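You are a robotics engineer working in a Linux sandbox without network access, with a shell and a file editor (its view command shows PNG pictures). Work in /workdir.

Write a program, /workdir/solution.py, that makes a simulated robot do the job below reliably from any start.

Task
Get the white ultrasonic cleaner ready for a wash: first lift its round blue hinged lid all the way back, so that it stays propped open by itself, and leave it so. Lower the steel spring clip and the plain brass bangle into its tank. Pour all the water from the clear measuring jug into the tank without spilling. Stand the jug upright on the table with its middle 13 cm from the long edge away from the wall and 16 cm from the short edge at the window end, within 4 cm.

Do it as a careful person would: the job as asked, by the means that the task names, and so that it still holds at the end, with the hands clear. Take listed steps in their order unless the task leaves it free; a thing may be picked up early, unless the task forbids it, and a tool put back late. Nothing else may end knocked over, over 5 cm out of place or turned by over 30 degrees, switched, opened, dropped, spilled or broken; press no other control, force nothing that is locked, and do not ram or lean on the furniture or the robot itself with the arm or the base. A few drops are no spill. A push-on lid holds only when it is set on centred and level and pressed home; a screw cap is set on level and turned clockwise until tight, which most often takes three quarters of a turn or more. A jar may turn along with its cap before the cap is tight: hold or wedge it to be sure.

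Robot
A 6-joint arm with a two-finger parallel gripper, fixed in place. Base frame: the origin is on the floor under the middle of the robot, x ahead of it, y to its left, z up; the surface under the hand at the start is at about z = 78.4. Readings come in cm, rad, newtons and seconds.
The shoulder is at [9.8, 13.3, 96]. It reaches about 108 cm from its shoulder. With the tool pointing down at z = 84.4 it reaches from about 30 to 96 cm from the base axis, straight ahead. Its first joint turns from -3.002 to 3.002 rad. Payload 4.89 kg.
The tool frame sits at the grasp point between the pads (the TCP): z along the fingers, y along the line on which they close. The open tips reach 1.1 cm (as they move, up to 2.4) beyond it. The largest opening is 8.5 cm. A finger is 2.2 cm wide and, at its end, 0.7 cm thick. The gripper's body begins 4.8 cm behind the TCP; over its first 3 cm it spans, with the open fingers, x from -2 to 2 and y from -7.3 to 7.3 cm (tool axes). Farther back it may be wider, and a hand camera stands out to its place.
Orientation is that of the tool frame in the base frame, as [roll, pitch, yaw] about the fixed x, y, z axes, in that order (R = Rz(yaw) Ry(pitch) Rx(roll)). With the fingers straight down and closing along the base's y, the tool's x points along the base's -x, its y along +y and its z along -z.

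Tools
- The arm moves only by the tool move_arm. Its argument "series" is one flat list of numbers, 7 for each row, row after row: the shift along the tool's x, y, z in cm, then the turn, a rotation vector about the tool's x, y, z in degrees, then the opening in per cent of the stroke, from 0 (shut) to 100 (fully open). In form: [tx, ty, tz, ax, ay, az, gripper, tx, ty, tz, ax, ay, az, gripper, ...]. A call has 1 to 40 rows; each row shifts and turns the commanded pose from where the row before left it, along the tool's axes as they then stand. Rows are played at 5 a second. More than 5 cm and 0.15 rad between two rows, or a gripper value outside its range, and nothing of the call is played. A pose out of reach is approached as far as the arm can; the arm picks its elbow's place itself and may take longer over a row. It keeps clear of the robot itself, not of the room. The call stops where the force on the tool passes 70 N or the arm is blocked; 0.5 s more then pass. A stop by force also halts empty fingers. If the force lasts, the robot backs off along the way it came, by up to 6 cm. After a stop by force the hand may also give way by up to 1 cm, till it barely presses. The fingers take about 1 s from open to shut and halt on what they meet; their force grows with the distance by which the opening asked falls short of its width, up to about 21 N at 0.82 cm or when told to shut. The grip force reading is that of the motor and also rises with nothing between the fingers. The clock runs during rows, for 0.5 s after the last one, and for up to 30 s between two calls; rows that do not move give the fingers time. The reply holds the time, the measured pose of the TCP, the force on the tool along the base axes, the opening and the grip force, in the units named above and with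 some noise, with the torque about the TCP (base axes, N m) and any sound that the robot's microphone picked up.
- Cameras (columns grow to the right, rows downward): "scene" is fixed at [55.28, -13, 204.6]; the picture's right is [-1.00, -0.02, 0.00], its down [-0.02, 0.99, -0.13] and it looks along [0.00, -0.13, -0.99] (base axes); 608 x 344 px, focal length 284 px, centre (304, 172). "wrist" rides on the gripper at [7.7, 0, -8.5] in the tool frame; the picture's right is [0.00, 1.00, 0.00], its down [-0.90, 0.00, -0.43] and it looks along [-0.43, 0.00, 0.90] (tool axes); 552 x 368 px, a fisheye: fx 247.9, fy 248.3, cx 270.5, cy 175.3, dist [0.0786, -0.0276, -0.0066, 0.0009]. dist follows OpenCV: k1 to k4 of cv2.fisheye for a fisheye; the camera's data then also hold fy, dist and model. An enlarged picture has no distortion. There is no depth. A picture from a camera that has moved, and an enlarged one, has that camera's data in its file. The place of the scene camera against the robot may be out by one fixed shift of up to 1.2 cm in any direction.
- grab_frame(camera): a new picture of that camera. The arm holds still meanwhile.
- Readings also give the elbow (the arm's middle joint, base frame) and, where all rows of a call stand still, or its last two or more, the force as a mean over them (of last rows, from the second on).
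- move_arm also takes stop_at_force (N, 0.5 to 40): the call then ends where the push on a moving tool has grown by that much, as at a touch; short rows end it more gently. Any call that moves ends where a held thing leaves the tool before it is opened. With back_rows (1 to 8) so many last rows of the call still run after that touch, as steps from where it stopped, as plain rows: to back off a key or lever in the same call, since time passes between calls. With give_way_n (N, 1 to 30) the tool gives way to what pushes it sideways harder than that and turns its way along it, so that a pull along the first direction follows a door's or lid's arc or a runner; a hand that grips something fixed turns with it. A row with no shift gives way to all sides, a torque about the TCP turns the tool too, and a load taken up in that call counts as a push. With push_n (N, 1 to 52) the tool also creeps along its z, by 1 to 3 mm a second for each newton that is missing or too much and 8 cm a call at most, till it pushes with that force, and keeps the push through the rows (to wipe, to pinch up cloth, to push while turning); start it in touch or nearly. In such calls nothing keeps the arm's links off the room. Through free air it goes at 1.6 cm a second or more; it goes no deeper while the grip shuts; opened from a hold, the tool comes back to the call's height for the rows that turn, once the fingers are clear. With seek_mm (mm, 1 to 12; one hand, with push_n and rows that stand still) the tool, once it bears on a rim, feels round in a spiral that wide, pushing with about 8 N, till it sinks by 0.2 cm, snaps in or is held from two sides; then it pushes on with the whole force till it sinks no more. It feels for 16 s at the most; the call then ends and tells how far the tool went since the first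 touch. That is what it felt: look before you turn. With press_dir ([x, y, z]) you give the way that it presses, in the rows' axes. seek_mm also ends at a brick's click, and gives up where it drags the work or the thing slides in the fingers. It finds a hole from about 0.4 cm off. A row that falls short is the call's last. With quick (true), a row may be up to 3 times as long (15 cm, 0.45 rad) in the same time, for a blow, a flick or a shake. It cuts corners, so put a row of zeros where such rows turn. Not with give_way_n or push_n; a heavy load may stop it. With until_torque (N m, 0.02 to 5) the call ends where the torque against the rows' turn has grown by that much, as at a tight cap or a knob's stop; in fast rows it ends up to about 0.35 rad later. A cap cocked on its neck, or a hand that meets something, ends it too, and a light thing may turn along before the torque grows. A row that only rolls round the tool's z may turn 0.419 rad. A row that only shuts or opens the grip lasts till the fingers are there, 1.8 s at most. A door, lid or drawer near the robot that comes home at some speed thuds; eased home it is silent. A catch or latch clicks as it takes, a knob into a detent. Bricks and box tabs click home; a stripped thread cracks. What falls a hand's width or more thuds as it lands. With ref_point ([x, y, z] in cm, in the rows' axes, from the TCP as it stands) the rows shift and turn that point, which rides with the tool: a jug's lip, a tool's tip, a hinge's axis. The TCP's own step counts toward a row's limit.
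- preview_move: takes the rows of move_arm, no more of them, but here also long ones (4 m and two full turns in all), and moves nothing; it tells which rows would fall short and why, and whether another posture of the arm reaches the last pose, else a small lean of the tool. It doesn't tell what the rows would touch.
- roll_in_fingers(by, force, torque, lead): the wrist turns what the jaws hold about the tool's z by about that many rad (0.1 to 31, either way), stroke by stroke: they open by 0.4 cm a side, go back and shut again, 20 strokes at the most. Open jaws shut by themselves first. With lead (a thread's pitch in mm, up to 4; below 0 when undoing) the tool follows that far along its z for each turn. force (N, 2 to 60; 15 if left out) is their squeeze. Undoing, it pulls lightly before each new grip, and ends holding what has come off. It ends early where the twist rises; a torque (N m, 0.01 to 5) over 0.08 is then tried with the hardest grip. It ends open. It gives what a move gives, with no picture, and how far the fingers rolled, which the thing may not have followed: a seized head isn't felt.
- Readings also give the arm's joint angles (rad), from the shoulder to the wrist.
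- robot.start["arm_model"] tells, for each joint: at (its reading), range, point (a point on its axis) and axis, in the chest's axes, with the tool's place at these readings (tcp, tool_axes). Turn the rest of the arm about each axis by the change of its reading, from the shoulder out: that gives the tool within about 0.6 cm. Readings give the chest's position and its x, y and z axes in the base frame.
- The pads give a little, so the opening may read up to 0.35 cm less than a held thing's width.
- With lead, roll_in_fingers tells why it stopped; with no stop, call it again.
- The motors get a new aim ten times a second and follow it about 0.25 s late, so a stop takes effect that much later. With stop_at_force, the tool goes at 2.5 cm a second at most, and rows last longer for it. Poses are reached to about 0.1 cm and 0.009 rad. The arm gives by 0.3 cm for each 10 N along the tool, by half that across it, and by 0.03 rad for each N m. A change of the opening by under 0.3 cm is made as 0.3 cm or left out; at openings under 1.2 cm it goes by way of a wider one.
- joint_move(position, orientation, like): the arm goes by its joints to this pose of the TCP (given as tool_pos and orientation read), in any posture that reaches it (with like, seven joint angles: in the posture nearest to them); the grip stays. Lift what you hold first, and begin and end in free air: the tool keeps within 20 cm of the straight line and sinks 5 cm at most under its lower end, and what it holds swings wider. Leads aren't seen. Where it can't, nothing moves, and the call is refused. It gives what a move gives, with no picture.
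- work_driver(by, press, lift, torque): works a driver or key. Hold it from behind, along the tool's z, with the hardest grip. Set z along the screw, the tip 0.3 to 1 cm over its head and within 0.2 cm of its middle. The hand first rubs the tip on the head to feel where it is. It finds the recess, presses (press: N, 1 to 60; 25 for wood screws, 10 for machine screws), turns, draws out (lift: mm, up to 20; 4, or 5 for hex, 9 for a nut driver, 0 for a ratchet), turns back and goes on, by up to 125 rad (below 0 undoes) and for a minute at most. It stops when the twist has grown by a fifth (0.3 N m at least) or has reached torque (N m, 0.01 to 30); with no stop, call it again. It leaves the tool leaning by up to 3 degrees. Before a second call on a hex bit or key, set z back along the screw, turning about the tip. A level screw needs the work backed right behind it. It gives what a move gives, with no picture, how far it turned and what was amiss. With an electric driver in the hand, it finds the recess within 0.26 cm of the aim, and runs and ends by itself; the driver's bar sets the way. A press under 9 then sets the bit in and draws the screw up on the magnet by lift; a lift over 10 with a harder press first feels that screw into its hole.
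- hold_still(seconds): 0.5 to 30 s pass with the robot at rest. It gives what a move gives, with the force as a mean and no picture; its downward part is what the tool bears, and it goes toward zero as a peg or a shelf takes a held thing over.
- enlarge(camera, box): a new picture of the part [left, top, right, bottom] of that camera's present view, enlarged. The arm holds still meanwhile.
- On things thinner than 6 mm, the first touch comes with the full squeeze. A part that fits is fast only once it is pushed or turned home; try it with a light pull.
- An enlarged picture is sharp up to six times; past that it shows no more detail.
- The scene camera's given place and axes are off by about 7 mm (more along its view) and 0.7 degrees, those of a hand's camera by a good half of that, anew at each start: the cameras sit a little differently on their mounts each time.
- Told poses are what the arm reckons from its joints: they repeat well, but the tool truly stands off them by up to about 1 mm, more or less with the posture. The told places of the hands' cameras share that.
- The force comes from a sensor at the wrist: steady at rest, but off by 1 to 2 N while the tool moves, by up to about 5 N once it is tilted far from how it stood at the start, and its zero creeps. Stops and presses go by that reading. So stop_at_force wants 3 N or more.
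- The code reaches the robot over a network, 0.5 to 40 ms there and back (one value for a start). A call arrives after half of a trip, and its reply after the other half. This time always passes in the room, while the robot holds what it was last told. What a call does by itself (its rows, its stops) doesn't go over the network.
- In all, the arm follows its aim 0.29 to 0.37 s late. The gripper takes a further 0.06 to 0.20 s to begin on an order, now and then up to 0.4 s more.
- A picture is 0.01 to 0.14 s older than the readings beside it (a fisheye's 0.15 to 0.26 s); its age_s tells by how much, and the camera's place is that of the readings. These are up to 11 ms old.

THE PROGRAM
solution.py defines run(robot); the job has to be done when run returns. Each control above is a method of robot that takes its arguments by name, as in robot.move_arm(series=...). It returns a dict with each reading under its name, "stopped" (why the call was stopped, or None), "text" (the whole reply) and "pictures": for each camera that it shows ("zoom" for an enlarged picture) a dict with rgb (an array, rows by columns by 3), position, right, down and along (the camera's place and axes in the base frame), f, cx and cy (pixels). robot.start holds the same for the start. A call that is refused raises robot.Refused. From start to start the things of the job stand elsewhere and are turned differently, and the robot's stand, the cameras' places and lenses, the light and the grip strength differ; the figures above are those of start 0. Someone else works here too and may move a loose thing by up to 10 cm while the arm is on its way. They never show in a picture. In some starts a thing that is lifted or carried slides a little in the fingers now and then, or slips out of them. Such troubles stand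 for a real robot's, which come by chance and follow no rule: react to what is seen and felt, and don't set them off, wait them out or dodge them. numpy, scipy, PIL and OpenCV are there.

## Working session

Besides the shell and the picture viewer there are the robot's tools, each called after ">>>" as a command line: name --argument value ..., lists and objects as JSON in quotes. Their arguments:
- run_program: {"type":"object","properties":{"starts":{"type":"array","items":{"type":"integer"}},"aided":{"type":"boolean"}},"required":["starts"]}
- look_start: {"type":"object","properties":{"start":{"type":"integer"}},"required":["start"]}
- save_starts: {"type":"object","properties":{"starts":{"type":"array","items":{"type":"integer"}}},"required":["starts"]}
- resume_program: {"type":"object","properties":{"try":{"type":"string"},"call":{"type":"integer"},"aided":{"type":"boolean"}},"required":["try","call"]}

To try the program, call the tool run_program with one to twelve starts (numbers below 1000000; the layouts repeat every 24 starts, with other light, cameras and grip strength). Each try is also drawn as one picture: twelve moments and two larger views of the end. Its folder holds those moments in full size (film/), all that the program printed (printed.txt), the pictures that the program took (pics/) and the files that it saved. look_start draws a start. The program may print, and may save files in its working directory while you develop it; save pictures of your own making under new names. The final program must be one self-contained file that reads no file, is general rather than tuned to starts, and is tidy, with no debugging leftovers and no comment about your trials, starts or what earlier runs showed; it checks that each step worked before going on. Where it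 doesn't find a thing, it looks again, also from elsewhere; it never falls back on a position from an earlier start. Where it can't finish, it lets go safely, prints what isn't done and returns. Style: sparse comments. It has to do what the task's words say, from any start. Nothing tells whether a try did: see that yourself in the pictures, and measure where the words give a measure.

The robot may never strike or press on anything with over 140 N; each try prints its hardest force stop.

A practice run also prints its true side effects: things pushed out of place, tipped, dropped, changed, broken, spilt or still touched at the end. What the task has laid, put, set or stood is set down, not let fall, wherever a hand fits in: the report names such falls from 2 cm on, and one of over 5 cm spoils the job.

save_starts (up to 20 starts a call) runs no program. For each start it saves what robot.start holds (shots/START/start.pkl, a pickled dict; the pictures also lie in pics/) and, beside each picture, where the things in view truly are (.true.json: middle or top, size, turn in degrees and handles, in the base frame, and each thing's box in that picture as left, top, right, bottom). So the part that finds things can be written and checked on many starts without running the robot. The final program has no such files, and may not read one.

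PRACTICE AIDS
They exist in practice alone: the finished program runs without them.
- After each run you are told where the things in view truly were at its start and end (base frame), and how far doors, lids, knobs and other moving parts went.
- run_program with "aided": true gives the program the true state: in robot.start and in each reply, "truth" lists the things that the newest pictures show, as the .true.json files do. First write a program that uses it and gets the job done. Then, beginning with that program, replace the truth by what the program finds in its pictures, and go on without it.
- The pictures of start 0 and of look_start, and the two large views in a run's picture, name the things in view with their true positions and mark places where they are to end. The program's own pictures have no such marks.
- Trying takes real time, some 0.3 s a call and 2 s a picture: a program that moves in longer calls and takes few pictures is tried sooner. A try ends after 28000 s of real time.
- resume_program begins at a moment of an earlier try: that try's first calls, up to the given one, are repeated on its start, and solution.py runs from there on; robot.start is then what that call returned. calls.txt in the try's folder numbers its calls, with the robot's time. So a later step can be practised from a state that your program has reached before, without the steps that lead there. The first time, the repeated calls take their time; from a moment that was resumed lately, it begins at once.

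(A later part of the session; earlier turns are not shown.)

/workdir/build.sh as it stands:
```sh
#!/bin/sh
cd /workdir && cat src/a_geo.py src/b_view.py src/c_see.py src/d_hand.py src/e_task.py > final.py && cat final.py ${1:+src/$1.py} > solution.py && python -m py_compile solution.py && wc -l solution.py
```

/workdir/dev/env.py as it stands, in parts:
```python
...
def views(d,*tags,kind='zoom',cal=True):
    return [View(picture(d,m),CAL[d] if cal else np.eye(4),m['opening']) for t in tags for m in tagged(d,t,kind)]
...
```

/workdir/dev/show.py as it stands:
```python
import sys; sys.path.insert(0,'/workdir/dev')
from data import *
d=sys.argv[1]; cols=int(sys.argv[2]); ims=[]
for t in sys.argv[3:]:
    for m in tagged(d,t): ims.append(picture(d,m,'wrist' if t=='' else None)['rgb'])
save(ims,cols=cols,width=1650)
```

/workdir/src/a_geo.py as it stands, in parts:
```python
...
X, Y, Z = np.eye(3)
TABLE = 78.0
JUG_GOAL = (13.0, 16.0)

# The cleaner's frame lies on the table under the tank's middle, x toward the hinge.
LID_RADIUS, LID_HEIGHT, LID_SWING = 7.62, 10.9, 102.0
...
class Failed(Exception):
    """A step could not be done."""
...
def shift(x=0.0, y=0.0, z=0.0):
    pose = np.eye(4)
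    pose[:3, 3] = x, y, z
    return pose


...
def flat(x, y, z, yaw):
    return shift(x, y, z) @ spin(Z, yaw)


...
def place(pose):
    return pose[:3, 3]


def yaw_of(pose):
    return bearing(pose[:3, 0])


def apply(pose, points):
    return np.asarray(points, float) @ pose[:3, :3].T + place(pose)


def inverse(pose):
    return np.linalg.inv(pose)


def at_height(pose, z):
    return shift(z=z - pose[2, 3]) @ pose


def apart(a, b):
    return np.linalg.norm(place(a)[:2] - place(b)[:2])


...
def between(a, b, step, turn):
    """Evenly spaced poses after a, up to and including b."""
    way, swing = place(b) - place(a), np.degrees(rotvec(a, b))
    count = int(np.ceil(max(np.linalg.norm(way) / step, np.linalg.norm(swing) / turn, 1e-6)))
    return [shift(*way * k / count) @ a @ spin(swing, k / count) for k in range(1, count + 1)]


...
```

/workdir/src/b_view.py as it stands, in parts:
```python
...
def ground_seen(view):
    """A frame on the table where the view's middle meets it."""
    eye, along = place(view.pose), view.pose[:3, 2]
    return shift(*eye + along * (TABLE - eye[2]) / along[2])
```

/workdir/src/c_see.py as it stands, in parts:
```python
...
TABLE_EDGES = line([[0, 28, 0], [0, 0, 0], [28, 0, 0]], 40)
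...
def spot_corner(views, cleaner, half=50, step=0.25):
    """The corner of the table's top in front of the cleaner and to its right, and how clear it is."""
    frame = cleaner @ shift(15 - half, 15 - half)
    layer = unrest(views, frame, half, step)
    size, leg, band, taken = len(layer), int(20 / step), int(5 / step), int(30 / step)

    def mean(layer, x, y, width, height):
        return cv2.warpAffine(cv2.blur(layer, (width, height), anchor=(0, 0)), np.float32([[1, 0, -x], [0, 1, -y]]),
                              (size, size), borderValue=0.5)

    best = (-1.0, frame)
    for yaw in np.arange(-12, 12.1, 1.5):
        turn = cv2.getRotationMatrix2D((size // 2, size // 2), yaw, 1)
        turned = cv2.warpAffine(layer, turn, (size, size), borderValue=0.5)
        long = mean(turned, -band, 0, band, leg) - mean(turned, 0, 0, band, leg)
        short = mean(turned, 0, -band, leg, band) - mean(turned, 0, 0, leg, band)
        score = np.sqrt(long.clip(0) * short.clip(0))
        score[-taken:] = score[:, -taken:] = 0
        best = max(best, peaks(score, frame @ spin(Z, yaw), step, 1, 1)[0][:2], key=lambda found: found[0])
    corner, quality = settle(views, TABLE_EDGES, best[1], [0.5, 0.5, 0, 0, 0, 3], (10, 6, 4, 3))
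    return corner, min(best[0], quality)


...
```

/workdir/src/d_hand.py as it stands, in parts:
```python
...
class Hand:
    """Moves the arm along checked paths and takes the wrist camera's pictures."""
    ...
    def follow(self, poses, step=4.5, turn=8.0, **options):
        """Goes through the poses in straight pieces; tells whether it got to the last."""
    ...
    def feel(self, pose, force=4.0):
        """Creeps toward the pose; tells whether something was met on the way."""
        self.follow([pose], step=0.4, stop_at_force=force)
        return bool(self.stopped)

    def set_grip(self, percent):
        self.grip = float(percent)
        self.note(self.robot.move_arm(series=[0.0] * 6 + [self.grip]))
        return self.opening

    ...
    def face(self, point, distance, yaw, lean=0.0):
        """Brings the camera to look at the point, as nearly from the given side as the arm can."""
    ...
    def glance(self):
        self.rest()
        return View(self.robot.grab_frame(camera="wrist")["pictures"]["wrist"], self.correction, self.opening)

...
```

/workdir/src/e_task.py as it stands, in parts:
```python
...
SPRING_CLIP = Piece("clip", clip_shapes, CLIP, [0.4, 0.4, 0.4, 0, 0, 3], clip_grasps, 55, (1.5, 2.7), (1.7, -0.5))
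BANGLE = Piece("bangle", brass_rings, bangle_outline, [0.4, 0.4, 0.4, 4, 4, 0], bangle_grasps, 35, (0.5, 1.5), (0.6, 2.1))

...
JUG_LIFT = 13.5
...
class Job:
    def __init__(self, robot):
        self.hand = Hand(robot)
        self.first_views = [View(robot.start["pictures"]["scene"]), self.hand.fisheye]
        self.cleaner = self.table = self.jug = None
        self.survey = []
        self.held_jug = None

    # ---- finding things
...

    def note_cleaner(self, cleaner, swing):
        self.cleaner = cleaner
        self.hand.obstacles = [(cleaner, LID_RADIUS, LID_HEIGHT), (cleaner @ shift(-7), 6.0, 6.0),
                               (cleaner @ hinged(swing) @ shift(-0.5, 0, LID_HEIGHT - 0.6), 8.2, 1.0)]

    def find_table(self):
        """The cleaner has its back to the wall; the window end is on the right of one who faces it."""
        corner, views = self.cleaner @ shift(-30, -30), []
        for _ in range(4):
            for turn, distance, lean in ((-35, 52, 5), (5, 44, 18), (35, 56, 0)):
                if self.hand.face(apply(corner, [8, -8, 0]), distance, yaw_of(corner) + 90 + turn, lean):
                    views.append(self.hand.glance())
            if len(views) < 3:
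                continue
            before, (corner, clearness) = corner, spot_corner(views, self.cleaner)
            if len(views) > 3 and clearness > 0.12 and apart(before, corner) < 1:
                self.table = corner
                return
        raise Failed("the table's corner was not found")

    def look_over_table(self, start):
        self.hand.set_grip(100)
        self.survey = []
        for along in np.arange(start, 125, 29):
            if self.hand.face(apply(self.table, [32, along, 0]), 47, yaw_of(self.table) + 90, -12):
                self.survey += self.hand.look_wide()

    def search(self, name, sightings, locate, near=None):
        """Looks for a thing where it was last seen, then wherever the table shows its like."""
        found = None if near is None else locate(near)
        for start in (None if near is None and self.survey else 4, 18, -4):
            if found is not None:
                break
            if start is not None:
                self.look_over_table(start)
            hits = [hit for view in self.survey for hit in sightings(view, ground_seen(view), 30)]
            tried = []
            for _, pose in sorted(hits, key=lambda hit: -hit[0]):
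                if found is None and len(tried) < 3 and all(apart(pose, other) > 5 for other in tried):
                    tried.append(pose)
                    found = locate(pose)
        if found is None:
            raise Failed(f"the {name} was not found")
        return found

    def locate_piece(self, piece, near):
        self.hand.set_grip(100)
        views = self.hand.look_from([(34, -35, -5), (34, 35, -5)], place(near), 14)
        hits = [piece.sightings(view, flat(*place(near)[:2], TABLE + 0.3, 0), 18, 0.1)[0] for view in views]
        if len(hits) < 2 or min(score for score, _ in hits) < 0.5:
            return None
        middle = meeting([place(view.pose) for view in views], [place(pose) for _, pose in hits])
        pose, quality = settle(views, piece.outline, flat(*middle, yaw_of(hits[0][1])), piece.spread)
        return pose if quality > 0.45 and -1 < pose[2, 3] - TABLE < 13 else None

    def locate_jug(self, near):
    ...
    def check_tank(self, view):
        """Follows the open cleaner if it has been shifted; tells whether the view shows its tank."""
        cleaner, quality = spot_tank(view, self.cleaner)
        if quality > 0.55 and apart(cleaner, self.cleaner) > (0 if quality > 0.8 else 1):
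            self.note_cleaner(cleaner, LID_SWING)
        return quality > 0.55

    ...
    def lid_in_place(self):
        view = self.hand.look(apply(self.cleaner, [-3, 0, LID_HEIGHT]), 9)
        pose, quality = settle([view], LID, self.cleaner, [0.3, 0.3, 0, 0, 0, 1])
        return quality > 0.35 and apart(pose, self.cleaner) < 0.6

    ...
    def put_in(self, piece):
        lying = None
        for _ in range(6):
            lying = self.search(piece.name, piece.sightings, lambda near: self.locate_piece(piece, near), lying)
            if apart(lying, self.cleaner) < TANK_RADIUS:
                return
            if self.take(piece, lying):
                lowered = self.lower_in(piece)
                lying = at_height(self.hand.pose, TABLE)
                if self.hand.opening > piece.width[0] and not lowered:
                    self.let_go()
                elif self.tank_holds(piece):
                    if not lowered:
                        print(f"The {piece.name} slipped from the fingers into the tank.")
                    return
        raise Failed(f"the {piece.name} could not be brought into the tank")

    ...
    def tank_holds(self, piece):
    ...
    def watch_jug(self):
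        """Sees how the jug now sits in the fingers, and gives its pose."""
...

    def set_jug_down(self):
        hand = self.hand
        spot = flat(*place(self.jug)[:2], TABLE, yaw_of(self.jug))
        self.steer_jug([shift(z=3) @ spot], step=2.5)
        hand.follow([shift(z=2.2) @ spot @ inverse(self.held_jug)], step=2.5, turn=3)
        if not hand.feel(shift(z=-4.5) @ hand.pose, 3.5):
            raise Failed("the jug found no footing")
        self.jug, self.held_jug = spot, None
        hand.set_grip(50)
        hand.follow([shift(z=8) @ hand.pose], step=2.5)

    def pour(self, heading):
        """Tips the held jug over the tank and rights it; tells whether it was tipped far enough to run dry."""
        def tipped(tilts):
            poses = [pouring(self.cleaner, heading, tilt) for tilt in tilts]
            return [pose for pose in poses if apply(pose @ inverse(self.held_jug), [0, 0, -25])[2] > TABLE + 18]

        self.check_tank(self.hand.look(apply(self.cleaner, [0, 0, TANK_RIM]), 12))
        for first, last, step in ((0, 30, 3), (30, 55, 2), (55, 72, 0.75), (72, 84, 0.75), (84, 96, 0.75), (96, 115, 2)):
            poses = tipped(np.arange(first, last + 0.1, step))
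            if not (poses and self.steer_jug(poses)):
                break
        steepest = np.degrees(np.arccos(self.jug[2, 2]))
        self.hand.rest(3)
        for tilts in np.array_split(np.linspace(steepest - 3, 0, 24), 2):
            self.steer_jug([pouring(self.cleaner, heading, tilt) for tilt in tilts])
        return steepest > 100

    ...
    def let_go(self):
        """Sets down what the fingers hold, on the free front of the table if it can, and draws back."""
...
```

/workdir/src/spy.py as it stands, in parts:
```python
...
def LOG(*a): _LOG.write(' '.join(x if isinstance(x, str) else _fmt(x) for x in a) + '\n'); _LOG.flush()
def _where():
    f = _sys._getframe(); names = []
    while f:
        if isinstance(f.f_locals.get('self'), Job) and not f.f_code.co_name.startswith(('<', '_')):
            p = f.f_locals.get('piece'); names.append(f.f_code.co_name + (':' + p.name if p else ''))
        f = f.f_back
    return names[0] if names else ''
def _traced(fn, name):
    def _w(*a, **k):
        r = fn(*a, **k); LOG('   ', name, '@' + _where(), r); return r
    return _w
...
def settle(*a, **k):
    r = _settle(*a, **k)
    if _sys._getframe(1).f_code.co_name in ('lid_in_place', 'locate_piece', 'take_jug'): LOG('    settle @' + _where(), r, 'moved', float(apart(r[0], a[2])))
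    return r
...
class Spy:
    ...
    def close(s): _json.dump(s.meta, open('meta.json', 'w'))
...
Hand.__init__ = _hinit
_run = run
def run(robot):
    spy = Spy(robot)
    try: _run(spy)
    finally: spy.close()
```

```bash
cd /workdir && python - <<'EOF'
s=open('src/c_see.py').read()
s=s.replace('''    corner, quality = settle(views, TABLE_EDGES, best[1], [0.5, 0.5, 0, 0, 0, 3], (10, 6, 4, 3))
    return corner, min(best[0], quality)
''','''    corner, quality = settle(views, TABLE_EDGES, best[1], [0.5, 0.5, 0, 0, 0, 3], (10, 6, 4, 3))
    return corner, quality if best[0] > 0.2 else 0.0
''').replace('and to its right, and how clear it is."""','and to its right, and the fit\'s quality."""')
open('src/c_see.py','w').write(s)

s=open('src/e_task.py').read()
def rep(a,b):
    global s
    assert s.count(a)==1,(s.count(a),a)
    s=s.replace(a,b)
a=s.index('        corner, views = self.cleaner @ shift(-30, -30), []'); b=s.index('    def look_over_table')
s=s[:a]+'''        aim, views = self.cleaner @ shift(-30, -30), []
        for turns in ((-40, 0, 40), (-20, 20, 60), (-55, 10, 30), (-30, -10, 50)):
            for turn, distance, lean in zip(turns, (52, 44, 56), (5, 15, 0)):
                if self.hand.face(apply(aim, [6, 4, 0]), distance, yaw_of(aim) + 90 + turn, lean):
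                    views.append(self.hand.glance())
            corner, quality = spot_corner(views, self.cleaner) if len(views) > 2 else (aim, 0)
            if quality > 0.55 and apart(corner, aim) < 1:
                self.table = corner
                return
            aim = corner if quality > 0.4 else aim @ shift(-7, -7)
        raise Failed("the table's corner was not found")

'''+s[b:]
a=s.index('    def search('); b=s.index('    def locate_piece')
s=s[:a]+'''    def search(self, name, sightings, locate, near=None):
        """Looks for a thing where it was last seen, then wherever the table shows its like."""
        found = None if near is None else locate(near)
        for start in (None if near is None and self.survey else 4, 18, -4):
            if found is not None:
                break
            if start is not None:
                self.look_over_table(start)
            hits = [hit for view in self.survey for hit in sightings(view, ground_seen(view), 30)]
            tried = []
            for score, pose in sorted(hits, key=lambda hit: -hit[0]):
                depth, along, _ = place(inverse(self.table) @ pose)
                likely = score > 0.4 and 0 < depth < WORK_DEPTH and along > 0 and apart(pose, self.cleaner) > 9
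                if likely and found is None and len(tried) < 3 and all(apart(pose, other) > 5 for other in tried):
                    tried.append(pose)
                    found = locate(pose)
        if found is None:
            raise Failed(f"the {name} was not found")
        return found

'''+s[b:]
rep('''        return pose if quality > 0.45 and -1 < pose[2, 3] - TABLE < 13 else None
''','''        return at_height(pose, max(pose[2, 3], TABLE)) if quality > 0.45 and -1 < pose[2, 3] - TABLE < 13 else None
''')
rep('[0.4, 0.4, 0.4, 4, 4, 0], bangle_grasps','[0.4, 0.4, 0.4, 1, 1, 0], bangle_grasps')
rep('''    def note_cleaner(self, cleaner, swing):
        self.cleaner = cleaner
''','''    def note_cleaner(self, cleaner, swing):
        self.cleaner, self.swing = cleaner, swing
''')
rep('''            self.note_cleaner(cleaner, LID_SWING)
        return quality > 0.55''','''            self.note_cleaner(cleaner, self.swing)
        return quality > 0.55''')
rep('''        self.survey = []
        self.held_jug = None
''','''        self.swing = 0.0
        self.survey, self.jug_views = [], []
        self.held_jug = None
''')
rep('return quality > 0.35 and apart(pose, self.cleaner) < 0.6','return quality > 0.35 and apart(pose, self.cleaner) < 1.2')
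rep('''                lying = at_height(self.hand.pose, TABLE)
                if self.hand.opening > piece.width[0] and not lowered:
                    self.let_go()
                elif self.tank_holds(piece):
''','''                still_held = not lowered and self.hand.opening > piece.width[0]
                if still_held:
                    self.let_go()
                lying = at_height(self.hand.pose, TABLE)
                if not still_held and self.tank_holds(piece):
''')
a=s.index('    def set_jug_down'); b=s.index('    def pour(')
s=s[:a]+'''    def set_jug_down(self):
        """Lowers the jug by feel, and lets go only where it meets the table itself."""
        hand = self.hand
        spot = flat(*place(self.jug)[:2], TABLE, yaw_of(self.jug))
        blocked = hand.feel(shift(z=3) @ spot @ inverse(self.held_jug), 6)
        if not blocked:
            self.watch_jug()
            hand.follow([shift(z=2.2) @ spot @ inverse(self.held_jug)], step=2.5, turn=3)
            blocked = not hand.feel(shift(z=-4.5) @ hand.pose, 3.5)
        if blocked:
            hand.follow([at_height(spot, TABLE + JUG_LIFT) @ inverse(self.held_jug)], step=2.5)
            self.watch_jug()
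            raise Failed("the jug found no footing")
        self.jug, self.held_jug = spot, None
        hand.set_grip(50)
        hand.follow([shift(z=8) @ hand.pose], step=2.5)

'''+s[b:]
open('src/e_task.py','w').write(s)
s=open('src/a_geo.py').read()
rep('TABLE = 78.0\n','TABLE = 78.0\nWORK_DEPTH = 68.0\n')
open('src/a_geo.py','w').write(s)

s=open('src/spy.py').read()
rep('''_run = run
''','''_PATHS = []; _follow = Hand.follow
def _hfollow(self, poses, step=4.5, turn=8.0, **k):
    path = [self.pose]
    for pose in poses: path += between(path[-1], pose, 2.5, 6)
    r = _follow(self, poses, step, turn, **k)
    _PATHS.append(dict(tag=_where(), n=self.robot.n, path=np.round(path, 3).tolist(), grip=self.grip, ok=bool(r)))
    if not r and not self.stopped: LOG('!! fell short @' + _where(), self.pose, poses[-1])
    return r
Hand.follow = _hfollow
_run = run
''')
rep("finally: spy.close()","finally: spy.close(); _json.dump(_PATHS, open('paths.json', 'w'))")
rep("LOG('   ', name, '@' + _where(), r); return r","(LOG('   ', name, '@' + _where(), r) if _where() != 'search' else None); return r")
open('src/spy.py','w').write(s)
EOF
./build.sh spy
```

```text
1293 solution.py
```

>>> run_program --starts '[8,14]' --aided true

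```text
start 8: the program ran to its end; ended at 331 s after 208 calls; force stops 0; side effects: bangle was dropped, not set down; brass bangle was let fall 7 cm into its place; picture: runs/018_start8/film.png
truly, at the start (base frame, cm): lid of the ultrasonic cleaner middle [62.9, -29.0, 89.0], turned to -0.0 degrees (shut 0.0, open 102.0); ultrasonic cleaner middle [61.6, -29.0, 83.3], turned -90.0 degrees; brass bangle middle [25.8, -17.4, 78.4], turned 6.0 degrees; water jug middle [72.1, -48.1, 85.2], turned -151.0 degrees; work table middle [62.5, 20.0, 39.0], turned -90.0 degrees
truly, at the end (base frame, cm): lid of the ultrasonic cleaner middle [72.8, -29.1, 97.2], turned to 102.0 degrees (shut 0.0, open 102.0); ultrasonic cleaner middle [61.7, -29.0, 83.3], turned -91.0 degrees; brass bangle middle [66.6, -32.0, 85.8], turned 11.0 degrees; water jug middle [72.1, -48.1, 85.2], turned -151.0 degrees; work table middle [62.5, 20.0, 39.0], turned -90.0 degrees; lid middle [51.5, -53.5, 87.4], turned -90.0 degrees; lid middle [51.5, -44.0, 87.4], turned -90.0 degrees; jar of turquoise glass beads middle [51.5, -53.5, 82.9], turned -90.0 degrees; weighing cup middle [51.5, -63.0, 81.8], turned -90.0 degrees; jar of wooden beads middle [51.5, -44.0, 82.9], turned -90.0 degrees; start key of the ultrasonic cleaner middle [53.4, -28.9, 83.1], slid to -0.0 (shut 0.0, open 0.2); jaw of the spring clip middle [62.1, -29.6, 83.7], turned to -0.0 degrees (shut 0.0, open 32.0)
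truly, parts that move: lid of the ultrasonic cleaner turns from 0 (shut) to 102 (open) degrees: -0 at the start, -0 to 102 on the way, 102 at the end; start key of the ultrasonic cleaner slides from 0 (shut) to 2 (open) mm: -0 at the start, -0 to -0 on the way, -0 at the end; bead scale tare button slides from 0 (shut) to 2 (open) mm: -0 at the start, -0 to -0 on the way, -0 at the end; tray of the UV lamp slides from 0 (shut) to 92 (open) mm: 0 at the start, 0 to 0 on the way, 0 at the end; start key of the UV lamp slides from 0 (shut) to 2 (open) mm: -0 at the start, -0 to -0 on the way, -0 at the end; jaw of the spring clip turns from 0 (shut) to 32 (open) degrees: -0 at the start, -0 to -0 on the way, -0 at the end
Stopped: the bangle was not found. Not done: lowering the bangle into the tank, pouring the water, standing the jug at its place, seeing that the lid stays open.

start 14: the program ran to its end; ended at 428 s after 246 calls; force stops 0; side effects: none; picture: runs/018_start14/film.png
truly, at the start (base frame, cm): lid of the ultrasonic cleaner middle [65.0, 31.1, 89.0], turned to -0.0 degrees (shut 0.0, open 102.0); ultrasonic cleaner middle [64.1, 30.1, 83.3], turned -45.0 degrees; brass bangle middle [44.3, 17.3, 78.4], turned -111.0 degrees; water jug middle [91.2, 19.0, 85.2], turned -42.0 degrees; work table middle [30.0, 65.4, 39.0], turned -45.0 degrees
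truly, at the end (base frame, cm): lid of the ultrasonic cleaner middle [71.9, 38.1, 97.2], turned to 102.0 degrees (shut 0.0, open 102.0); ultrasonic cleaner middle [64.1, 30.2, 83.3], turned -45.0 degrees; water jug middle [60.8, -7.0, 85.2], turned 132.0 degrees; work table middle [30.0, 65.4, 39.0], turned -45.0 degrees; lid middle [67.5, 12.4, 87.4], turned -45.0 degrees; start key of the ultrasonic cleaner middle [58.2, 24.3, 83.1], slid to -0.0 (shut 0.0, open 0.2); jar of wooden beads middle [67.5, 12.4, 82.9], turned -45.0 degrees; lid middle [74.2, 5.7, 87.4], turned -45.0 degrees; bead scale tare button middle [45.5, 32.8, 80.3], slid to -0.0 (shut 0.0, open 0.2); jar of turquoise glass beads middle [74.2, 5.7, 82.9], turned -45.0 degrees; bead scale middle [47.7, 42.8, 79.3], turned -45.0 degrees
truly, parts that move: lid of the ultrasonic cleaner turns from 0 (shut) to 102 (open) degrees: -0 at the start, -0 to 102 on the way, 102 at the end; start key of the ultrasonic cleaner slides from 0 (shut) to 2 (open) mm: -0 at the start, -0 to -0 on the way, -0 at the end; bead scale tare button slides from 0 (shut) to 2 (open) mm: -0 at the start, -0 to -0 on the way, -0 at the end; tray of the UV lamp slides from 0 (shut) to 92 (open) mm: 0 at the start, 0 to 0 on the way, 0 at the end; start key of the UV lamp slides from 0 (shut) to 2 (open) mm: -0 at the start, -0 to -0 on the way, -0 at the end; jaw of the spring clip turns from 0 (shut) to 32 (open) degrees: -0 at the start, -0 to -0 on the way, -0 at the end; desk lamp switch slides from 0 (shut) to 2 (open) mm: -0 at the start, -0 to -0 on the way, -0 at the end
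Done: the lid stands open, the clip, the bangle and the water are in the tank, and the jug is at its place.
```

```bash
cd /workdir && grep -v "^  \[\|^        " runs/018_start8/log.txt | head -50; grep -n -A3 "lower_in:bangle\|take:bangle" runs/018_start8/log.txt | cut -c1-220 | head -70
```

```text
    spot_lid @measure_cleaner (<63.13 -29.45 78.00 y-0.2 t0> 0.79)
    calibrate @measure_cleaner (<63.00 -29.05 78.00 y-0.1 t0> <0.20 -0.14 0.13 y0.2 t0> 0.83)
    =measure_cleaner @find_cleaner True
    spot_corner @find_table (<20.04 -69.72 78.00 y-0.0 t0> 0.75)
    spot_corner @find_table (<20.00 -69.79 78.00 y-0.0 t0> 0.78)
    settle @lid_in_place (<63.16 -29.09 78.00 y-0.2 t0> 0.69) moved 0.17
    =lid_in_place @open_lid True
    spot_tank @check_tank (<62.87 -29.01 78.00 y-0.1 t0> 0.89)
    lid_swing @lid_is_open (101 0.57)
    =lid_is_open @open_lid True
    clip_shapes @locate_piece:clip ((0.85 <75.65 20.95 78.30 y-12.0 t0>) (0.38 <69.65 23.15 78.30 y180.0 t0>))
    clip_shapes @locate_piece:clip ((0.76 <75.65 21.15 78.30 y-12.0 t0>) (0.34 <69.25 27.35 78.30 y180.0 t0>))
    settle @locate_piece:clip (<75.58 20.96 78.41 y-12.0 t0> 0.74) moved 0.08
    clip_shapes @take:clip ((0.81 <75.74 20.92 78.41 y-12.0 t0>) (0.27 <71.05 21.19 78.41 y180.0 t0>))
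    =take @put_in:clip True
    spot_tank @check_tank (<63.09 -29.05 78.00 y-0.1 t0> 0.76)
    =lower_in @put_in:clip True
    spot_tank @check_tank (<63.03 -29.01 78.00 y-0.1 t0> 0.89)
    clip_shapes @tank_holds:clip ((0.70 <63.03 -29.65 82.70 y-0.1 t0>) (0.33 <59.35 -29.64 82.70 y179.9 t0>))
    =tank_holds @put_in:clip True
    brass_rings @locate_piece:bangle ((1.00 <25.93 -17.27 78.30 y0.0 t0>) (0.34 <13.93 -8.07 78.30 y0.0 t0>))
    brass_rings @locate_piece:bangle ((1.00 <25.83 -17.37 78.30 y0.0 t0>) (0.15 <13.63 -8.27 78.30 y0.0 t0>))
    settle @locate_piece:bangle (<26.07 -17.61 78.21 y0.0 t2> 0.62) moved 0.25
    brass_rings @take:bangle ((1.00 <25.75 -17.21 78.20 y0.0 t2>) (0.19 <31.02 -19.93 78.37 y0.0 t2>))
    =take @put_in:bangle True
!! travel @lower_in:bangle <63.64 -26.91 95.00 y179.9 t180> stopped in row 21: the held thing left the tool; the commanded pose is now the measured one
    =lower_in @put_in:bangle False
    spot_tank @check_tank (<63.03 -29.01 78.00 y-0.1 t0> 0.90)
    brass_rings @tank_holds:bangle ((0.28 <67.58 -32.22 82.70 y-0.1 t0>) (0.15 <69.91 -27.03 82.70 y-0.1 t0>))
    spot_tank @check_tank (<63.10 -29.00 78.00 y-0.1 t0> 0.86)
    brass_rings @tank_holds:bangle ((0.17 <70.92 -34.78 82.70 y-0.1 t0>) (0.15 <66.53 -31.81 82.70 y-0.1 t0>))
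    =tank_holds @put_in:bangle False
    brass_rings @locate_piece:bangle ((0.40 <69.94 -35.78 78.30 y0.0 t0>) (0.23 <81.54 -32.48 78.30 y0.0 t0>))
    brass_rings @locate_piece:bangle ((0.49 <72.44 -32.68 78.30 y0.0 t0>) (0.28 <48.04 -29.38 78.30 y0.0 t0>))
    brass_rings @locate_piece:bangle ((0.29 <52.07 -38.55 78.30 y0.0 t0>) (0.24 <73.47 -18.35 78.30 y0.0 t0>))
    brass_rings @locate_piece:bangle ((0.16 <74.77 -36.45 78.30 y0.0 t0>) (0.16 <76.97 -19.15 78.30 y0.0 t0>))
    brass_rings @locate_piece:bangle ((0.26 <51.52 -55.39 78.30 y0.0 t0>) (0.22 <52.12 -71.09 78.30 y0.0 t0>))
    brass_rings @locate_piece:bangle ((0.33 <54.62 -53.29 78.30 y0.0 t0>) (0.12 <50.72 -48.89 78.30 y0.0 t0>))
    =let_go @ None
151:  [109 move_arm:take:bangle t202.1 [24.05, -16.97, 101.17] op 3.00]
152:  [110 move_arm:take:bangle t206.2 [29.14, -17.59, 92.51] op 3.00]
153:  [111 move_arm:take:bangle t207.3 [29.05, -17.7, 84.7] op 3.00]
154:  [112 hold_still:take:bangle t208.3 [29.05, -17.68, 84.67] op 3.00]
155:  [113 enlarge:take:bangle t208.3 [29.05, -17.68, 84.67] op 3.00]
156:    brass_rings @take:bangle ((1.00 <25.75 -17.21 78.20 y0.0 t2>) (0.19 <31.02 -19.93 78.37 y0.0 t2>))
157:  [114 move_arm:take:bangle t209.2 [29.21, -17.6, 82.13] op 3.00]
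158:  [115 move_arm:take:bangle t211.1 [29.15, -17.65, 80.34] op 3.00] stopped: stopped in row 7: the force on the tool changed by as much as was asked; the commanded pose now lies on the row's line, as far along as the 
159:  [116 move_arm:take:bangle t212.4 [29.16, -17.64, 80.43] op 1.08]
160-        brass bangle [26.2, -17.6, 78.4] yaw 9.0 tilt 0 now None | in tool [ 0.1 -3.   2. ]
161:  [117 move_arm:take:bangle t213.5 [29.15, -17.61, 83.31] op 1.08]
162-        brass bangle [26.2, -17.5, 81.3] yaw 9.0 tilt 0 now None | in tool [ 0.1 -2.9  2. ]
163-    =take @put_in:bangle True
164:  [118 move_arm:lower_in:bangle t218.1 [63.64, -26.88, 95.05] op 0.00] stopped: stopped in row 21: the held thing left the tool; the commanded pose is now the measured one stopped in row 21=the held thing left the to
165-        brass bangle [66.6, -32.0, 85.8] yaw 11.0 tilt 105 now None | in tool [-3.  -5.1  9.2]
166:!! travel @lower_in:bangle <63.64 -26.91 95.00 y179.9 t180> stopped in row 21: the held thing left the tool; the commanded pose is now the measured one
167-    =lower_in @put_in:bangle False
168-  [119 move_arm:tank_holds:bangle t219.0 [63.65, -26.88, 95.06] op 0.00]
169-  [120 move_arm:tank_holds:bangle t221.1 [63.65, -26.88, 95.06] op 8.52]
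```

```bash
cd /workdir && grep -v "^  \[\|^        " runs/018_start14/log.txt | tail -52 | cut -c1-200; python dev/show.py 018_start8 4 take:bangle lower_in:bangle tank_holds:bangle locate_piece:bangle
```

```text
    clip_shapes @locate_piece:clip ((0.76 <38.47 75.44 78.30 y36.0 t0>) (0.33 <29.87 75.94 78.30 y-120.0 t0>))
    settle @locate_piece:clip (<38.54 75.34 78.57 y33.8 t0> 0.77) moved 0.07
    clip_shapes @take:clip ((0.82 <38.68 75.43 78.57 y33.8 t0>) (0.26 <35.13 72.38 78.57 y-134.2 t0>))
    =take @put_in:clip True
    spot_tank @check_tank (<65.01 31.10 78.00 y45.3 t0> 0.82)
    =lower_in @put_in:clip True
    spot_tank @check_tank (<65.00 31.10 78.00 y45.3 t0> 0.88)
    clip_shapes @tank_holds:clip ((0.72 <65.46 30.77 82.70 y45.3 t0>) (0.32 <63.09 28.38 82.70 y-134.7 t0>))
    =tank_holds @put_in:clip True
    brass_rings @locate_piece:bangle ((1.00 <44.13 17.45 78.30 y0.0 t0>) (0.10 <39.93 13.45 78.30 y0.0 t0>))
    brass_rings @locate_piece:bangle ((1.00 <44.13 17.35 78.30 y0.0 t0>) (0.15 <38.43 35.35 78.30 y0.0 t0>))
    settle @locate_piece:bangle (<44.29 17.21 77.65 y0.0 t2> 0.72) moved 0.24
    brass_rings @take:bangle ((1.00 <44.45 17.53 78.01 y0.0 t2>) (0.20 <49.97 15.93 77.93 y0.0 t2>))
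    =take @put_in:bangle True
    spot_tank @check_tank (<65.03 31.15 78.00 y45.3 t0> 0.82)
    =lower_in @put_in:bangle True
    spot_tank @check_tank (<64.98 31.10 78.00 y45.3 t0> 0.90)
    brass_rings @tank_holds:bangle ((0.95 <66.28 31.05 82.70 y45.3 t0>) (0.12 <70.21 35.26 82.70 y45.3 t0>))
    =tank_holds @put_in:bangle True
    spot_jug @locate_jug (<90.09 19.96 78.00 y138.2 t0> 0.61)
    settle @take_jug (<90.09 20.00 78.00 y137.8 t0> 0.59) moved 0.04
    =take_jug @move_jug True
    track_jug @watch_jug (<0.05 -4.71 11.67 y-177.9 t176> 0.57)
    track_jug @watch_jug (<0.21 -4.48 11.59 y-177.3 t175> 0.53)
    track_jug @watch_jug (<-0.27 -4.63 11.70 y-177.1 t175> 0.65)
    track_jug @watch_jug (<-0.43 -4.71 11.69 y-174.3 t175> 0.65)
    =move_jug @empty_jug None
    spot_jug @locate_jug (<51.82 1.51 78.00 y-38.5 t0> 0.63)
    settle @take_jug (<51.76 1.52 78.00 y-39.9 t0> 0.53) moved 0.06
    =take_jug @empty_jug True
    track_jug @watch_jug (<3.57 4.94 11.26 y-178.4 t162> 0.57)
    track_jug @watch_jug (<3.49 4.86 11.17 y-177.9 t162> 0.59)
    track_jug @watch_jug (<2.75 5.05 11.50 y-177.2 t163> 0.52)
    spot_tank @check_tank (<64.87 31.21 78.00 y45.3 t0> 0.63)
    track_jug @watch_jug (<3.63 4.79 11.11 y-177.7 t161> 0.54)
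    track_jug @watch_jug (<3.55 4.77 11.16 y-177.1 t162> 0.53)
    track_jug @watch_jug (<3.80 4.67 11.03 y-177.6 t160> 0.53)
    track_jug @watch_jug (<3.52 4.66 11.08 y-176.7 t162> 0.55)
    track_jug @watch_jug (<3.66 4.52 10.99 y-177.4 t161> 0.60)
    track_jug @watch_jug (<3.54 4.50 11.00 y-177.1 t162> 0.57)
    track_jug @watch_jug (<3.65 4.68 11.07 y-176.1 t161> 0.54)
    track_jug @watch_jug (<3.41 4.77 11.18 y-177.2 t162> 0.51)
    =pour @empty_jug True
    track_jug @watch_jug (<3.38 4.70 11.18 y-179.3 t163> 0.55)
    track_jug @watch_jug (<3.35 4.94 11.50 y-178.9 t160> 0.57)
    track_jug @watch_jug (<3.51 4.83 11.21 y-177.9 t162> 0.62)
    track_jug @watch_jug (<3.56 4.86 11.21 y-178.2 t162> 0.59)
    spot_jug @locate_jug (<61.69 -8.08 78.00 y-48.3 t0> 0.58)
    water_tint @empty_jug 0.09
    spot_tank @check_tank (<64.92 30.97 78.00 y45.3 t0> 0.89)
    lid_swing @lid_is_open (98 0.60)
    =lid_is_open @check_lid True
```

View /workdir/pics/a.png

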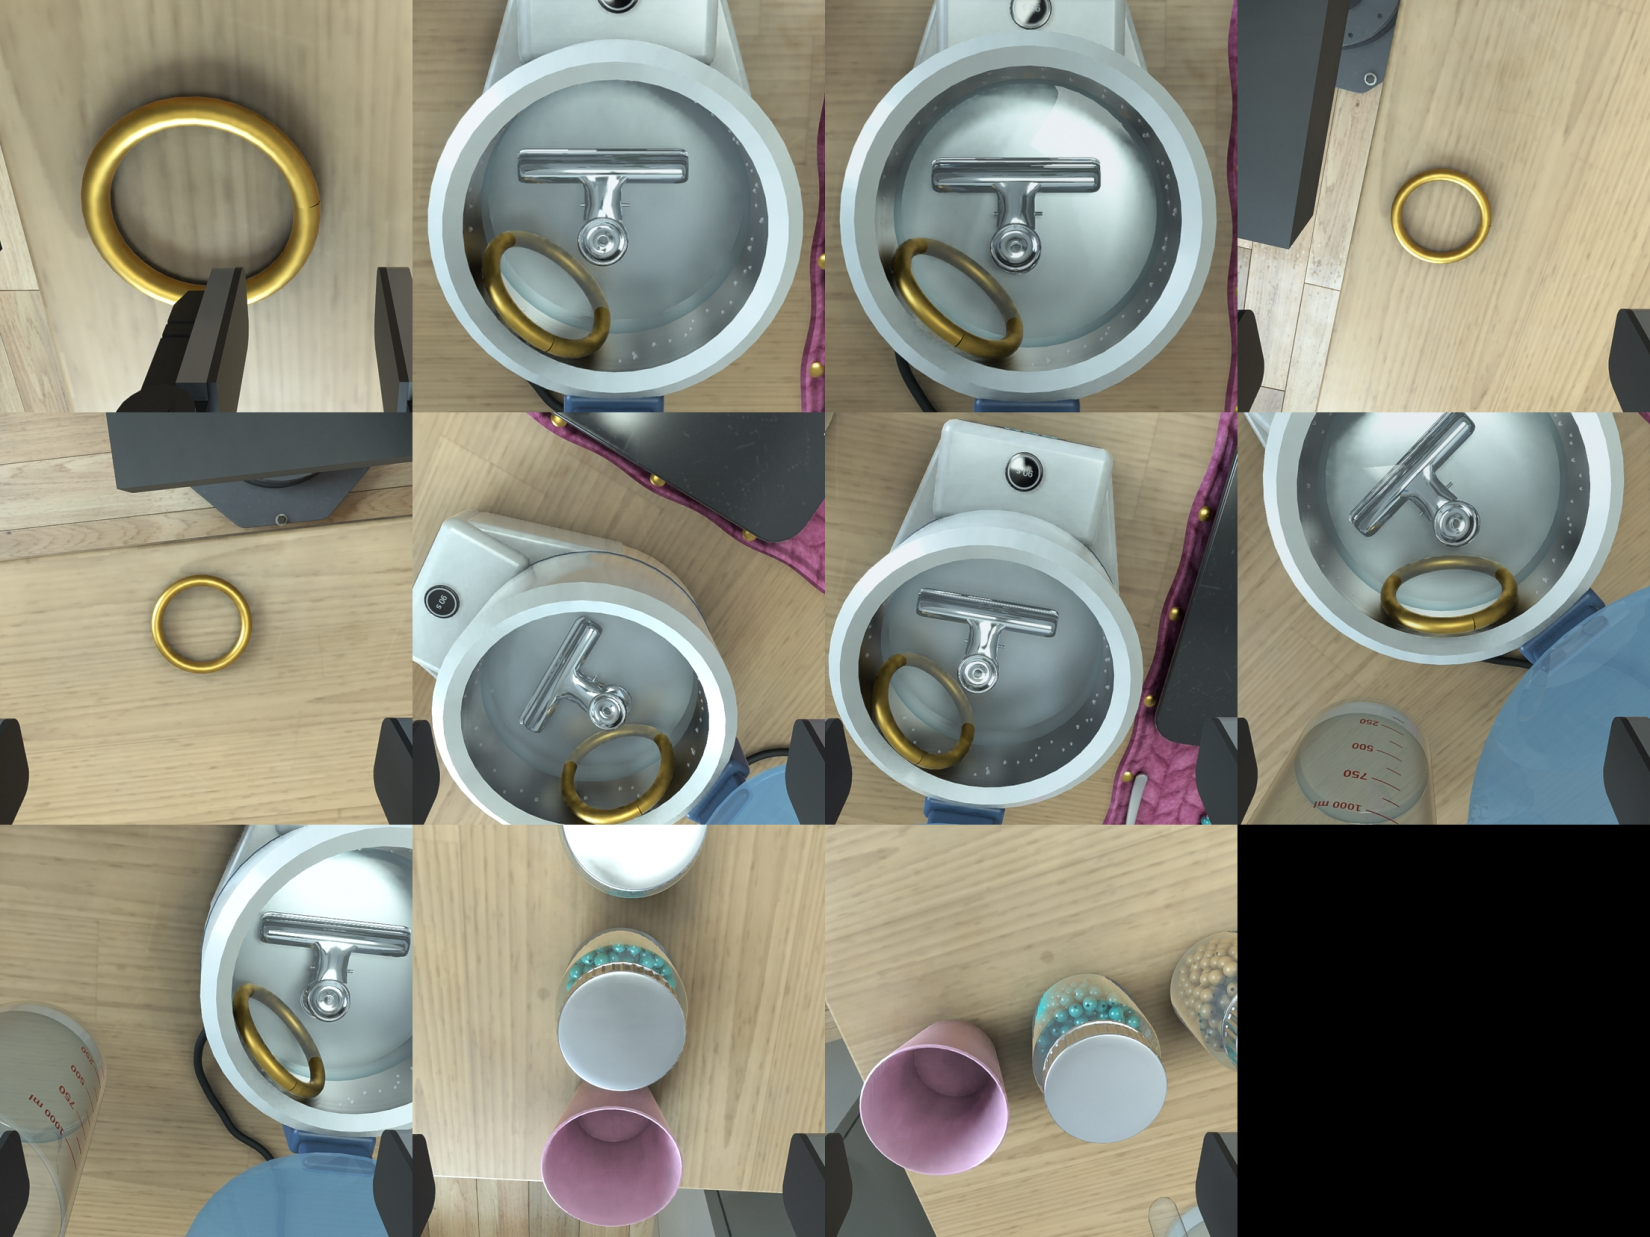

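```bash
cd /workdir && grep -l "left the tool" runs/*/log.txt; for r in 018_start8 017_start8 011_start8 013_start9 016_start9 008_start8; do echo == $r; grep -A1 "^  \[" runs/$r/log.txt 2>/dev/null| grep -B1 "in tool" | grep -v "^--" | awk '/^  \[/{h=$0} /in tool/{print substr(h,1,75) " ## " $0}' | grep -i "clip\|bangle" | grep "op 1\.\|op 2\.[0-3]\|op 0\." | sed 's/  */ /g' | cut -c1-190; done
```

```text
runs/013_start9/log.txt
runs/014_start9/log.txt
runs/015_start9/log.txt
runs/018_start8/log.txt
== 018_start8
 [87 move_arm:take:clip t164.7 [77.17, 20.58, 83.66] op 2.32] ## spring clip [75.5, 21.3, 81.6] yaw -90.0 tilt 1 now None | in tool [1.8 0.4 2.1]
 [88 move_arm:lower_in:clip t168.4 [61.89, -8.96, 94.92] op 2.32] ## spring clip [60.1, -8.6, 92.8] yaw -79.0 tilt 1 now None | in tool [1.8 0.3 2.1]
 [89 move_arm:lower_in:clip t170.7 [64.63, -29.53, 94.92] op 2.32] ## spring clip [62.8, -29.2, 92.9] yaw -78.0 tilt 2 now None | in tool [1.8 0.3 2. ]
 [92 move_arm:lower_in:clip t173.8 [64.62, -29.52, 91.01] op 2.32] ## spring clip [62.8, -29.2, 88.9] yaw -78.0 tilt 2 now None | in tool [1.8 0.3 2.1]
 [93 move_arm:lower_in:clip t178.0 [64.6, -29.56, 84.92] op 2.32] stopped: ## spring clip [62.8, -29.2, 82.8] yaw -78.0 tilt 2 now None | in tool [1.8 0.4 2.1]
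 [94 move_arm:lower_in:clip t179.0 [64.6, -29.57, 85.07] op 2.32] ## spring clip [62.8, -29.2, 83.0] yaw -78.0 tilt 2 now None | in tool [1.8 0.4 2.1]
 [116 move_arm:take:bangle t212.4 [29.16, -17.64, 80.43] op 1.08] ## brass bangle [26.2, -17.6, 78.4] yaw 9.0 tilt 0 now None | in tool [ 0.1 -3. 2. ]
 [117 move_arm:take:bangle t213.5 [29.15, -17.61, 83.31] op 1.08] ## brass bangle [26.2, -17.5, 81.3] yaw 9.0 tilt 0 now None | in tool [ 0.1 -2.9 2. ]
 [118 move_arm:lower_in:bangle t218.1 [63.64, -26.88, 95.05] op 0.00] stop ## brass bangle [66.6, -32.0, 85.8] yaw 11.0 tilt 105 now None | in tool [-3. -5.1 9.2]
== 017_start8
 [126 move_arm:take:clip t228.8 [77.15, 20.62, 80.92] op 2.36] ## spring clip [75.5, 21.4, 78.8] yaw -93.0 tilt 1 now None | in tool [1.8 0.4 2.1]
 [127 move_arm:take:clip t229.9 [77.13, 20.64, 83.67] op 2.32] ## spring clip [75.5, 21.3, 81.6] yaw -92.0 tilt 1 now None | in tool [1.7 0.3 2.1]
 [128 move_arm:lower_in:clip t233.6 [62.05, -9.13, 95.08] op 2.32] ## spring clip [60.3, -8.8, 93.0] yaw -80.0 tilt 1 now None | in tool [1.8 0.3 2.1]
 [129 move_arm:lower_in:clip t235.8 [64.53, -29.61, 94.85] op 2.28] ## spring clip [62.9, -29.3, 92.7] yaw -78.0 tilt 3 now None | in tool [1.6 0.3 2.2]
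 [130 hold_still:lower_in:clip t236.8 [64.54, -29.58, 94.87] op 2.28] ## spring clip [62.9, -29.3, 92.8] yaw -78.0 tilt 3 now None | in tool [1.6 0.3 2.1]
 [132 move_arm:lower_in:clip t238.0 [64.78, -29.56, 91.03] op 2.28] ## spring clip [63.1, -29.3, 88.9] yaw -78.0 tilt 3 now None | in tool [1.7 0.2 2.1]
 [133 move_arm:lower_in:clip t242.1 [64.81, -29.56, 84.97] op 2.28] stoppe ## spring clip [63.1, -29.2, 82.9] yaw -78.0 tilt 3 now None | in tool [1.7 0.4 2.1]
 [134 move_arm:lower_in:clip t243.0 [64.8, -29.55, 85.19] op 2.28] ## spring clip [63.1, -29.3, 83.1] yaw -78.0 tilt 3 now None | in tool [1.7 0.2 2.1]
== 011_start8
 [80 move_arm t110.0 [77.21, 20.58, 83.96] op 2.24] ## spring clip [75.4, 21.3, 81.8] yaw -90.0 tilt 1 now None | in tool [1.9 0.3 2.2]
 [81 move_arm t111.5 [77.21, 20.6, 94.99] op 2.24] ## spring clip [75.4, 21.3, 92.8] yaw -90.0 tilt 1 now None | in tool [1.9 0.3 2.2]
 [84 move_arm t115.6 [61.95, -9.09, 95.08] op 2.24] ## spring clip [60.0, -8.8, 92.9] yaw -78.0 tilt 1 now None | in tool [2. 0.3 2.2]
 [85 move_arm t117.9 [64.41, -29.03, 95.0] op 2.24] ## spring clip [62.5, -28.7, 92.8] yaw -78.0 tilt 2 now None | in tool [1.9 0.3 2.2]
 [86 hold_still t118.9 [64.42, -29.0, 95.01] op 2.24] ## spring clip [62.5, -28.7, 92.9] yaw -78.0 tilt 2 now None | in tool [1.9 0.3 2.1]
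 [88 move_arm t119.8 [64.34, -28.98, 91.97] op 2.24] ## spring clip [62.4, -28.7, 89.8] yaw -78.0 tilt 2 now None | in tool [1.9 0.3 2.2]
 [89 move_arm t124.3 [64.39, -28.95, 85.13] op 2.24] stopped: stopped in r ## spring clip [62.5, -28.6, 82.9] yaw -78.0 tilt 1 now None | in tool [1.9 0.3 2.2]
 [90 move_arm t125.2 [64.42, -28.98, 85.31] op 2.24] ## spring clip [62.5, -28.6, 83.1] yaw -78.0 tilt 1 now None | in tool [1.9 0.4 2.2]
== 013_start9
 [80 move_arm t110.6 [43.55, 72.71, 83.93] op 2.31] ## spring clip [41.8, 72.0, 81.8] yaw -45.0 tilt 1 now None | in tool [1.9 0.3 2.1]
 [81 move_arm t112.1 [43.59, 72.69, 95.08] op 2.31] ## spring clip [41.8, 72.0, 92.9] yaw -45.0 tilt 1 now None | in tool [1.9 0.4 2.2]
 [84 move_arm t116.2 [53.7, 40.97, 95.01] op 2.31] ## spring clip [52.2, 39.9, 92.9] yaw -33.0 tilt 1 now None | in tool [1.8 0.3 2.1]
 [85 move_arm t118.5 [70.08, 28.4, 94.97] op 2.31] ## spring clip [68.5, 27.3, 92.8] yaw -33.0 tilt 2 now None | in tool [1.9 0.3 2.2]
 [88 move_arm t120.5 [70.0, 28.39, 92.03] op 2.31] ## spring clip [68.4, 27.3, 89.9] yaw -33.0 tilt 2 now None | in tool [1.9 0.4 2.1]
 [89 move_arm t125.0 [70.01, 28.36, 85.02] op 2.24] stopped: stopped in ro ## spring clip [68.5, 27.3, 82.8] yaw -33.0 tilt 1 now None | in tool [1.8 0.3 2.2]
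 [90 move_arm t126.0 [70.02, 28.36, 85.23] op 2.24] ## spring clip [68.5, 27.3, 83.0] yaw -33.0 tilt 1 now None | in tool [1.8 0.3 2.2]
 [109 move_arm t147.7 [50.32, 2.59, 80.67] op 0.99] ## brass bangle [52.3, 0.5, 78.4] yaw -30.0 tilt 0 now None | in tool [ 0.1 -2.9 2.3]
 [110 move_arm t148.8 [50.3, 2.57, 83.68] op 0.99] ## brass bangle [52.3, 0.5, 81.4] yaw -30.0 tilt 0 now None | in tool [ 0.1 -2.9 2.3]
 [111 move_arm t150.3 [50.31, 2.57, 94.93] op 0.99] ## brass bangle [52.4, 0.5, 92.6] yaw -30.0 tilt 0 now None | in tool [-0. -2.9 2.3]
 [112 hold_still t151.3 [50.32, 2.55, 94.99] op 0.99] ## brass bangle [52.4, 0.5, 92.7] yaw -30.0 tilt 0 now None | in tool [-0. -2.9 2.3]
 [114 move_arm t154.5 [67.46, 29.42, 94.96] op 0.00] stopped: stopped in r ## brass bangle [70.1, 28.3, 83.6] yaw -56.0 tilt 13 now None | in tool [-1.1 -2.7 11.4]
== 016_start9
 [8 move_arm t167.2 [34.61, 19.66, 80.4] op 0.91] ## brass bangle [36.6, 17.6, 78.4] yaw -27.0 tilt 0 now None | in tool [ 0. -2.9 2. ]
 [9 move_arm t170.3 [67.46, 29.41, 89.01] op 0.91] ## brass bangle [69.5, 27.4, 87.0] yaw -27.0 tilt 0 now None | in tool [-0. -2.9 2. ]
 [10 move_arm t172.8 [67.48, 29.41, 86.19] op 0.91] stopped: stopped in ro ## brass bangle [69.5, 27.4, 84.1] yaw -27.0 tilt 0 now None | in tool [-0. -2.9 2.1]
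== 008_start8
```

```bash
cd /workdir && cat > dev/slides.py <<'EOF'
import re,sys,glob,numpy as np
for f in sorted(sum((glob.glob(f'/workdir/runs/{p}/log.txt') for p in sys.argv[1:]),[])):
    op=8; segs={}; cur=None; out=[]
    for l in open(f):
        m=re.match(r'  \[(\d+) (\S+) t([\d.]+) \[.*\] op ([\d.]+)',l)
        if m:
            op=float(m[4]); n=int(m[1]); t=float(m[3])
            if op>2.5 or op<0.2: cur=None
            continue
        m=re.match(r'        (spring clip|brass bangle|water jug) \[(.*?)\] yaw (\S+) tilt (\S+).*in tool \[(.*)\]',l)
        if m and 0.2<op<2.5:
            p=np.array(m[5].split(),float)
            if np.linalg.norm(p)>(14 if 'jug' in m[1] else 5): continue
            if cur is None: cur=[m[1],[]]; out.append(cur)
            if cur[0]==m[1]: cur[1].append((t,*p,float(m[4])))
    s=f.split('/')[-2]
    for name,P in out:
        P=np.array(P); d=np.linalg.norm(P[:,1:4]-P[0,1:4],axis=1)
        s+=' | %s %.1f'%(name.split()[-1],d.max())+(' t%d'%P[:,4].max() if 'jug' not in name else '')
    print(s)
EOF
python dev/slides.py '01[01378]_*'; grep -h "left the tool" runs/01[345]_start9/log.txt | cut -c1-150; sed -n '/^11[3-4]/p' runs/013_start9/calls.txt | cut -c1-300; grep -n "^118" runs/018_start8/calls.txt | cut -c1-400
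```

```text
010_start0 | clip 0.1 t2 | bangle 1.6 t13 | jug 0.3 | jug 0.1
011_start1 | clip 0.2 t2 | bangle 1.5 t13 | jug 0.7
011_start2 | clip 0.1 t3 | bangle 1.4 t13 | jug 0.7
011_start3 | clip 0.1 t2 | bangle 1.5 t13 | jug 0.9
011_start4 | clip 0.2 t2 | bangle 1.5 t13 | jug 2.1
011_start5 | clip 0.1 t2 | bangle 1.4 t13 | jug 0.1
011_start6 | clip 0.1 t2 | bangle 1.5 t13 | jug 0.2 | jug 0.2
011_start7 | clip 0.1 t2 | bangle 1.6 t13 | jug 0.6
011_start8 | clip 0.1 t2
013_start10 | clip 0.4 t5 | bangle 0.7 t13 | jug 0.5 | jug 1.1
013_start11 | clip 0.2 t2 | bangle 0.5 t14 | jug 0.8
013_start12 | clip 0.2 t2 | bangle 0.7 t13 | jug 1.1
013_start13 | clip 0.3 t5 | bangle 0.6 t13 | jug 0.7
013_start16 | clip 0.4 t5 | bangle 0.6 t13 | jug 1.2
013_start18 | clip 0.1 t2 | bangle 0.7 t13 | jug 0.3 | jug 1.2
013_start19 | clip 0.1 t2 | bangle 0.5 t13 | jug 0.2
013_start20 | clip 0.2 t1 | bangle 0.7 t14 | jug 0.8
013_start21 | clip 0.2 t2 | bangle 0.6 t13 | jug 0.1 | jug 0.2
013_start23 | clip 0.3 t3 | bangle 0.7 t13 | jug 0.5 | jug 0.4
013_start32 | clip 1.9 t39 | bangle 0.5 t19 | jug 1.0
013_start9 | clip 0.1 t2 | bangle 0.1 t0
017_start14 | clip 0.1 t2 | bangle 0.8 t14 | jug 1.3
017_start8 | clip 0.2 t3
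018_start14 | clip 0.1 t2 | bangle 1.0 t14 | jug 0.2 | jug 0.5
018_start8 | clip 0.1 t2 | bangle 0.1 t0
  [114 move_arm t154.5 [67.46, 29.42, 94.96] op 0.00] stopped: stopped in row 12: the held thing left the tool; the commanded pose is now the measured
!! travel failed [67.4 29.4 95. ] [ 0.25  0.5   1.44  1.94  1.57 -0.54] stopped in row 12: the held thing left the tool; the commanded pose is now the
  [12 move_arm t156.9 [42.28, 10.48, 90.0] op 0.00] stopped: stopped in row 4: the held thing left the tool; the commanded pose is now the measured on
  [22 move_arm t169.6 [35.3, 17.48, 89.91] op 0.00] stopped: stopped in row 7: the held thing left the tool; the commanded pose is now the measured on
  [38 move_arm t195.3 [35.21, 17.42, 90.05] op 0.00] stopped: stopped in row 7: the held thing left the tool; the commanded pose is now the measured o
  [60 move_arm t233.8 [41.09, 11.73, 90.01] op 0.00] stopped: stopped in row 5: the held thing left the tool; the commanded pose is now the measured o
  [70 move_arm t246.2 [59.38, 16.75, 95.12] op 0.00] stopped: stopped in row 7: the held thing left the tool; the commanded pose is now the measured o
  [9 move_arm t167.4 [67.74, 25.26, 89.87] op 0.00] stopped: stopped in row 1: the held thing left the tool; the commanded pose is now the measured on
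113 151.3 s enlarge
114 154.5 s move_arm
118:118 218.1 s move_arm
```

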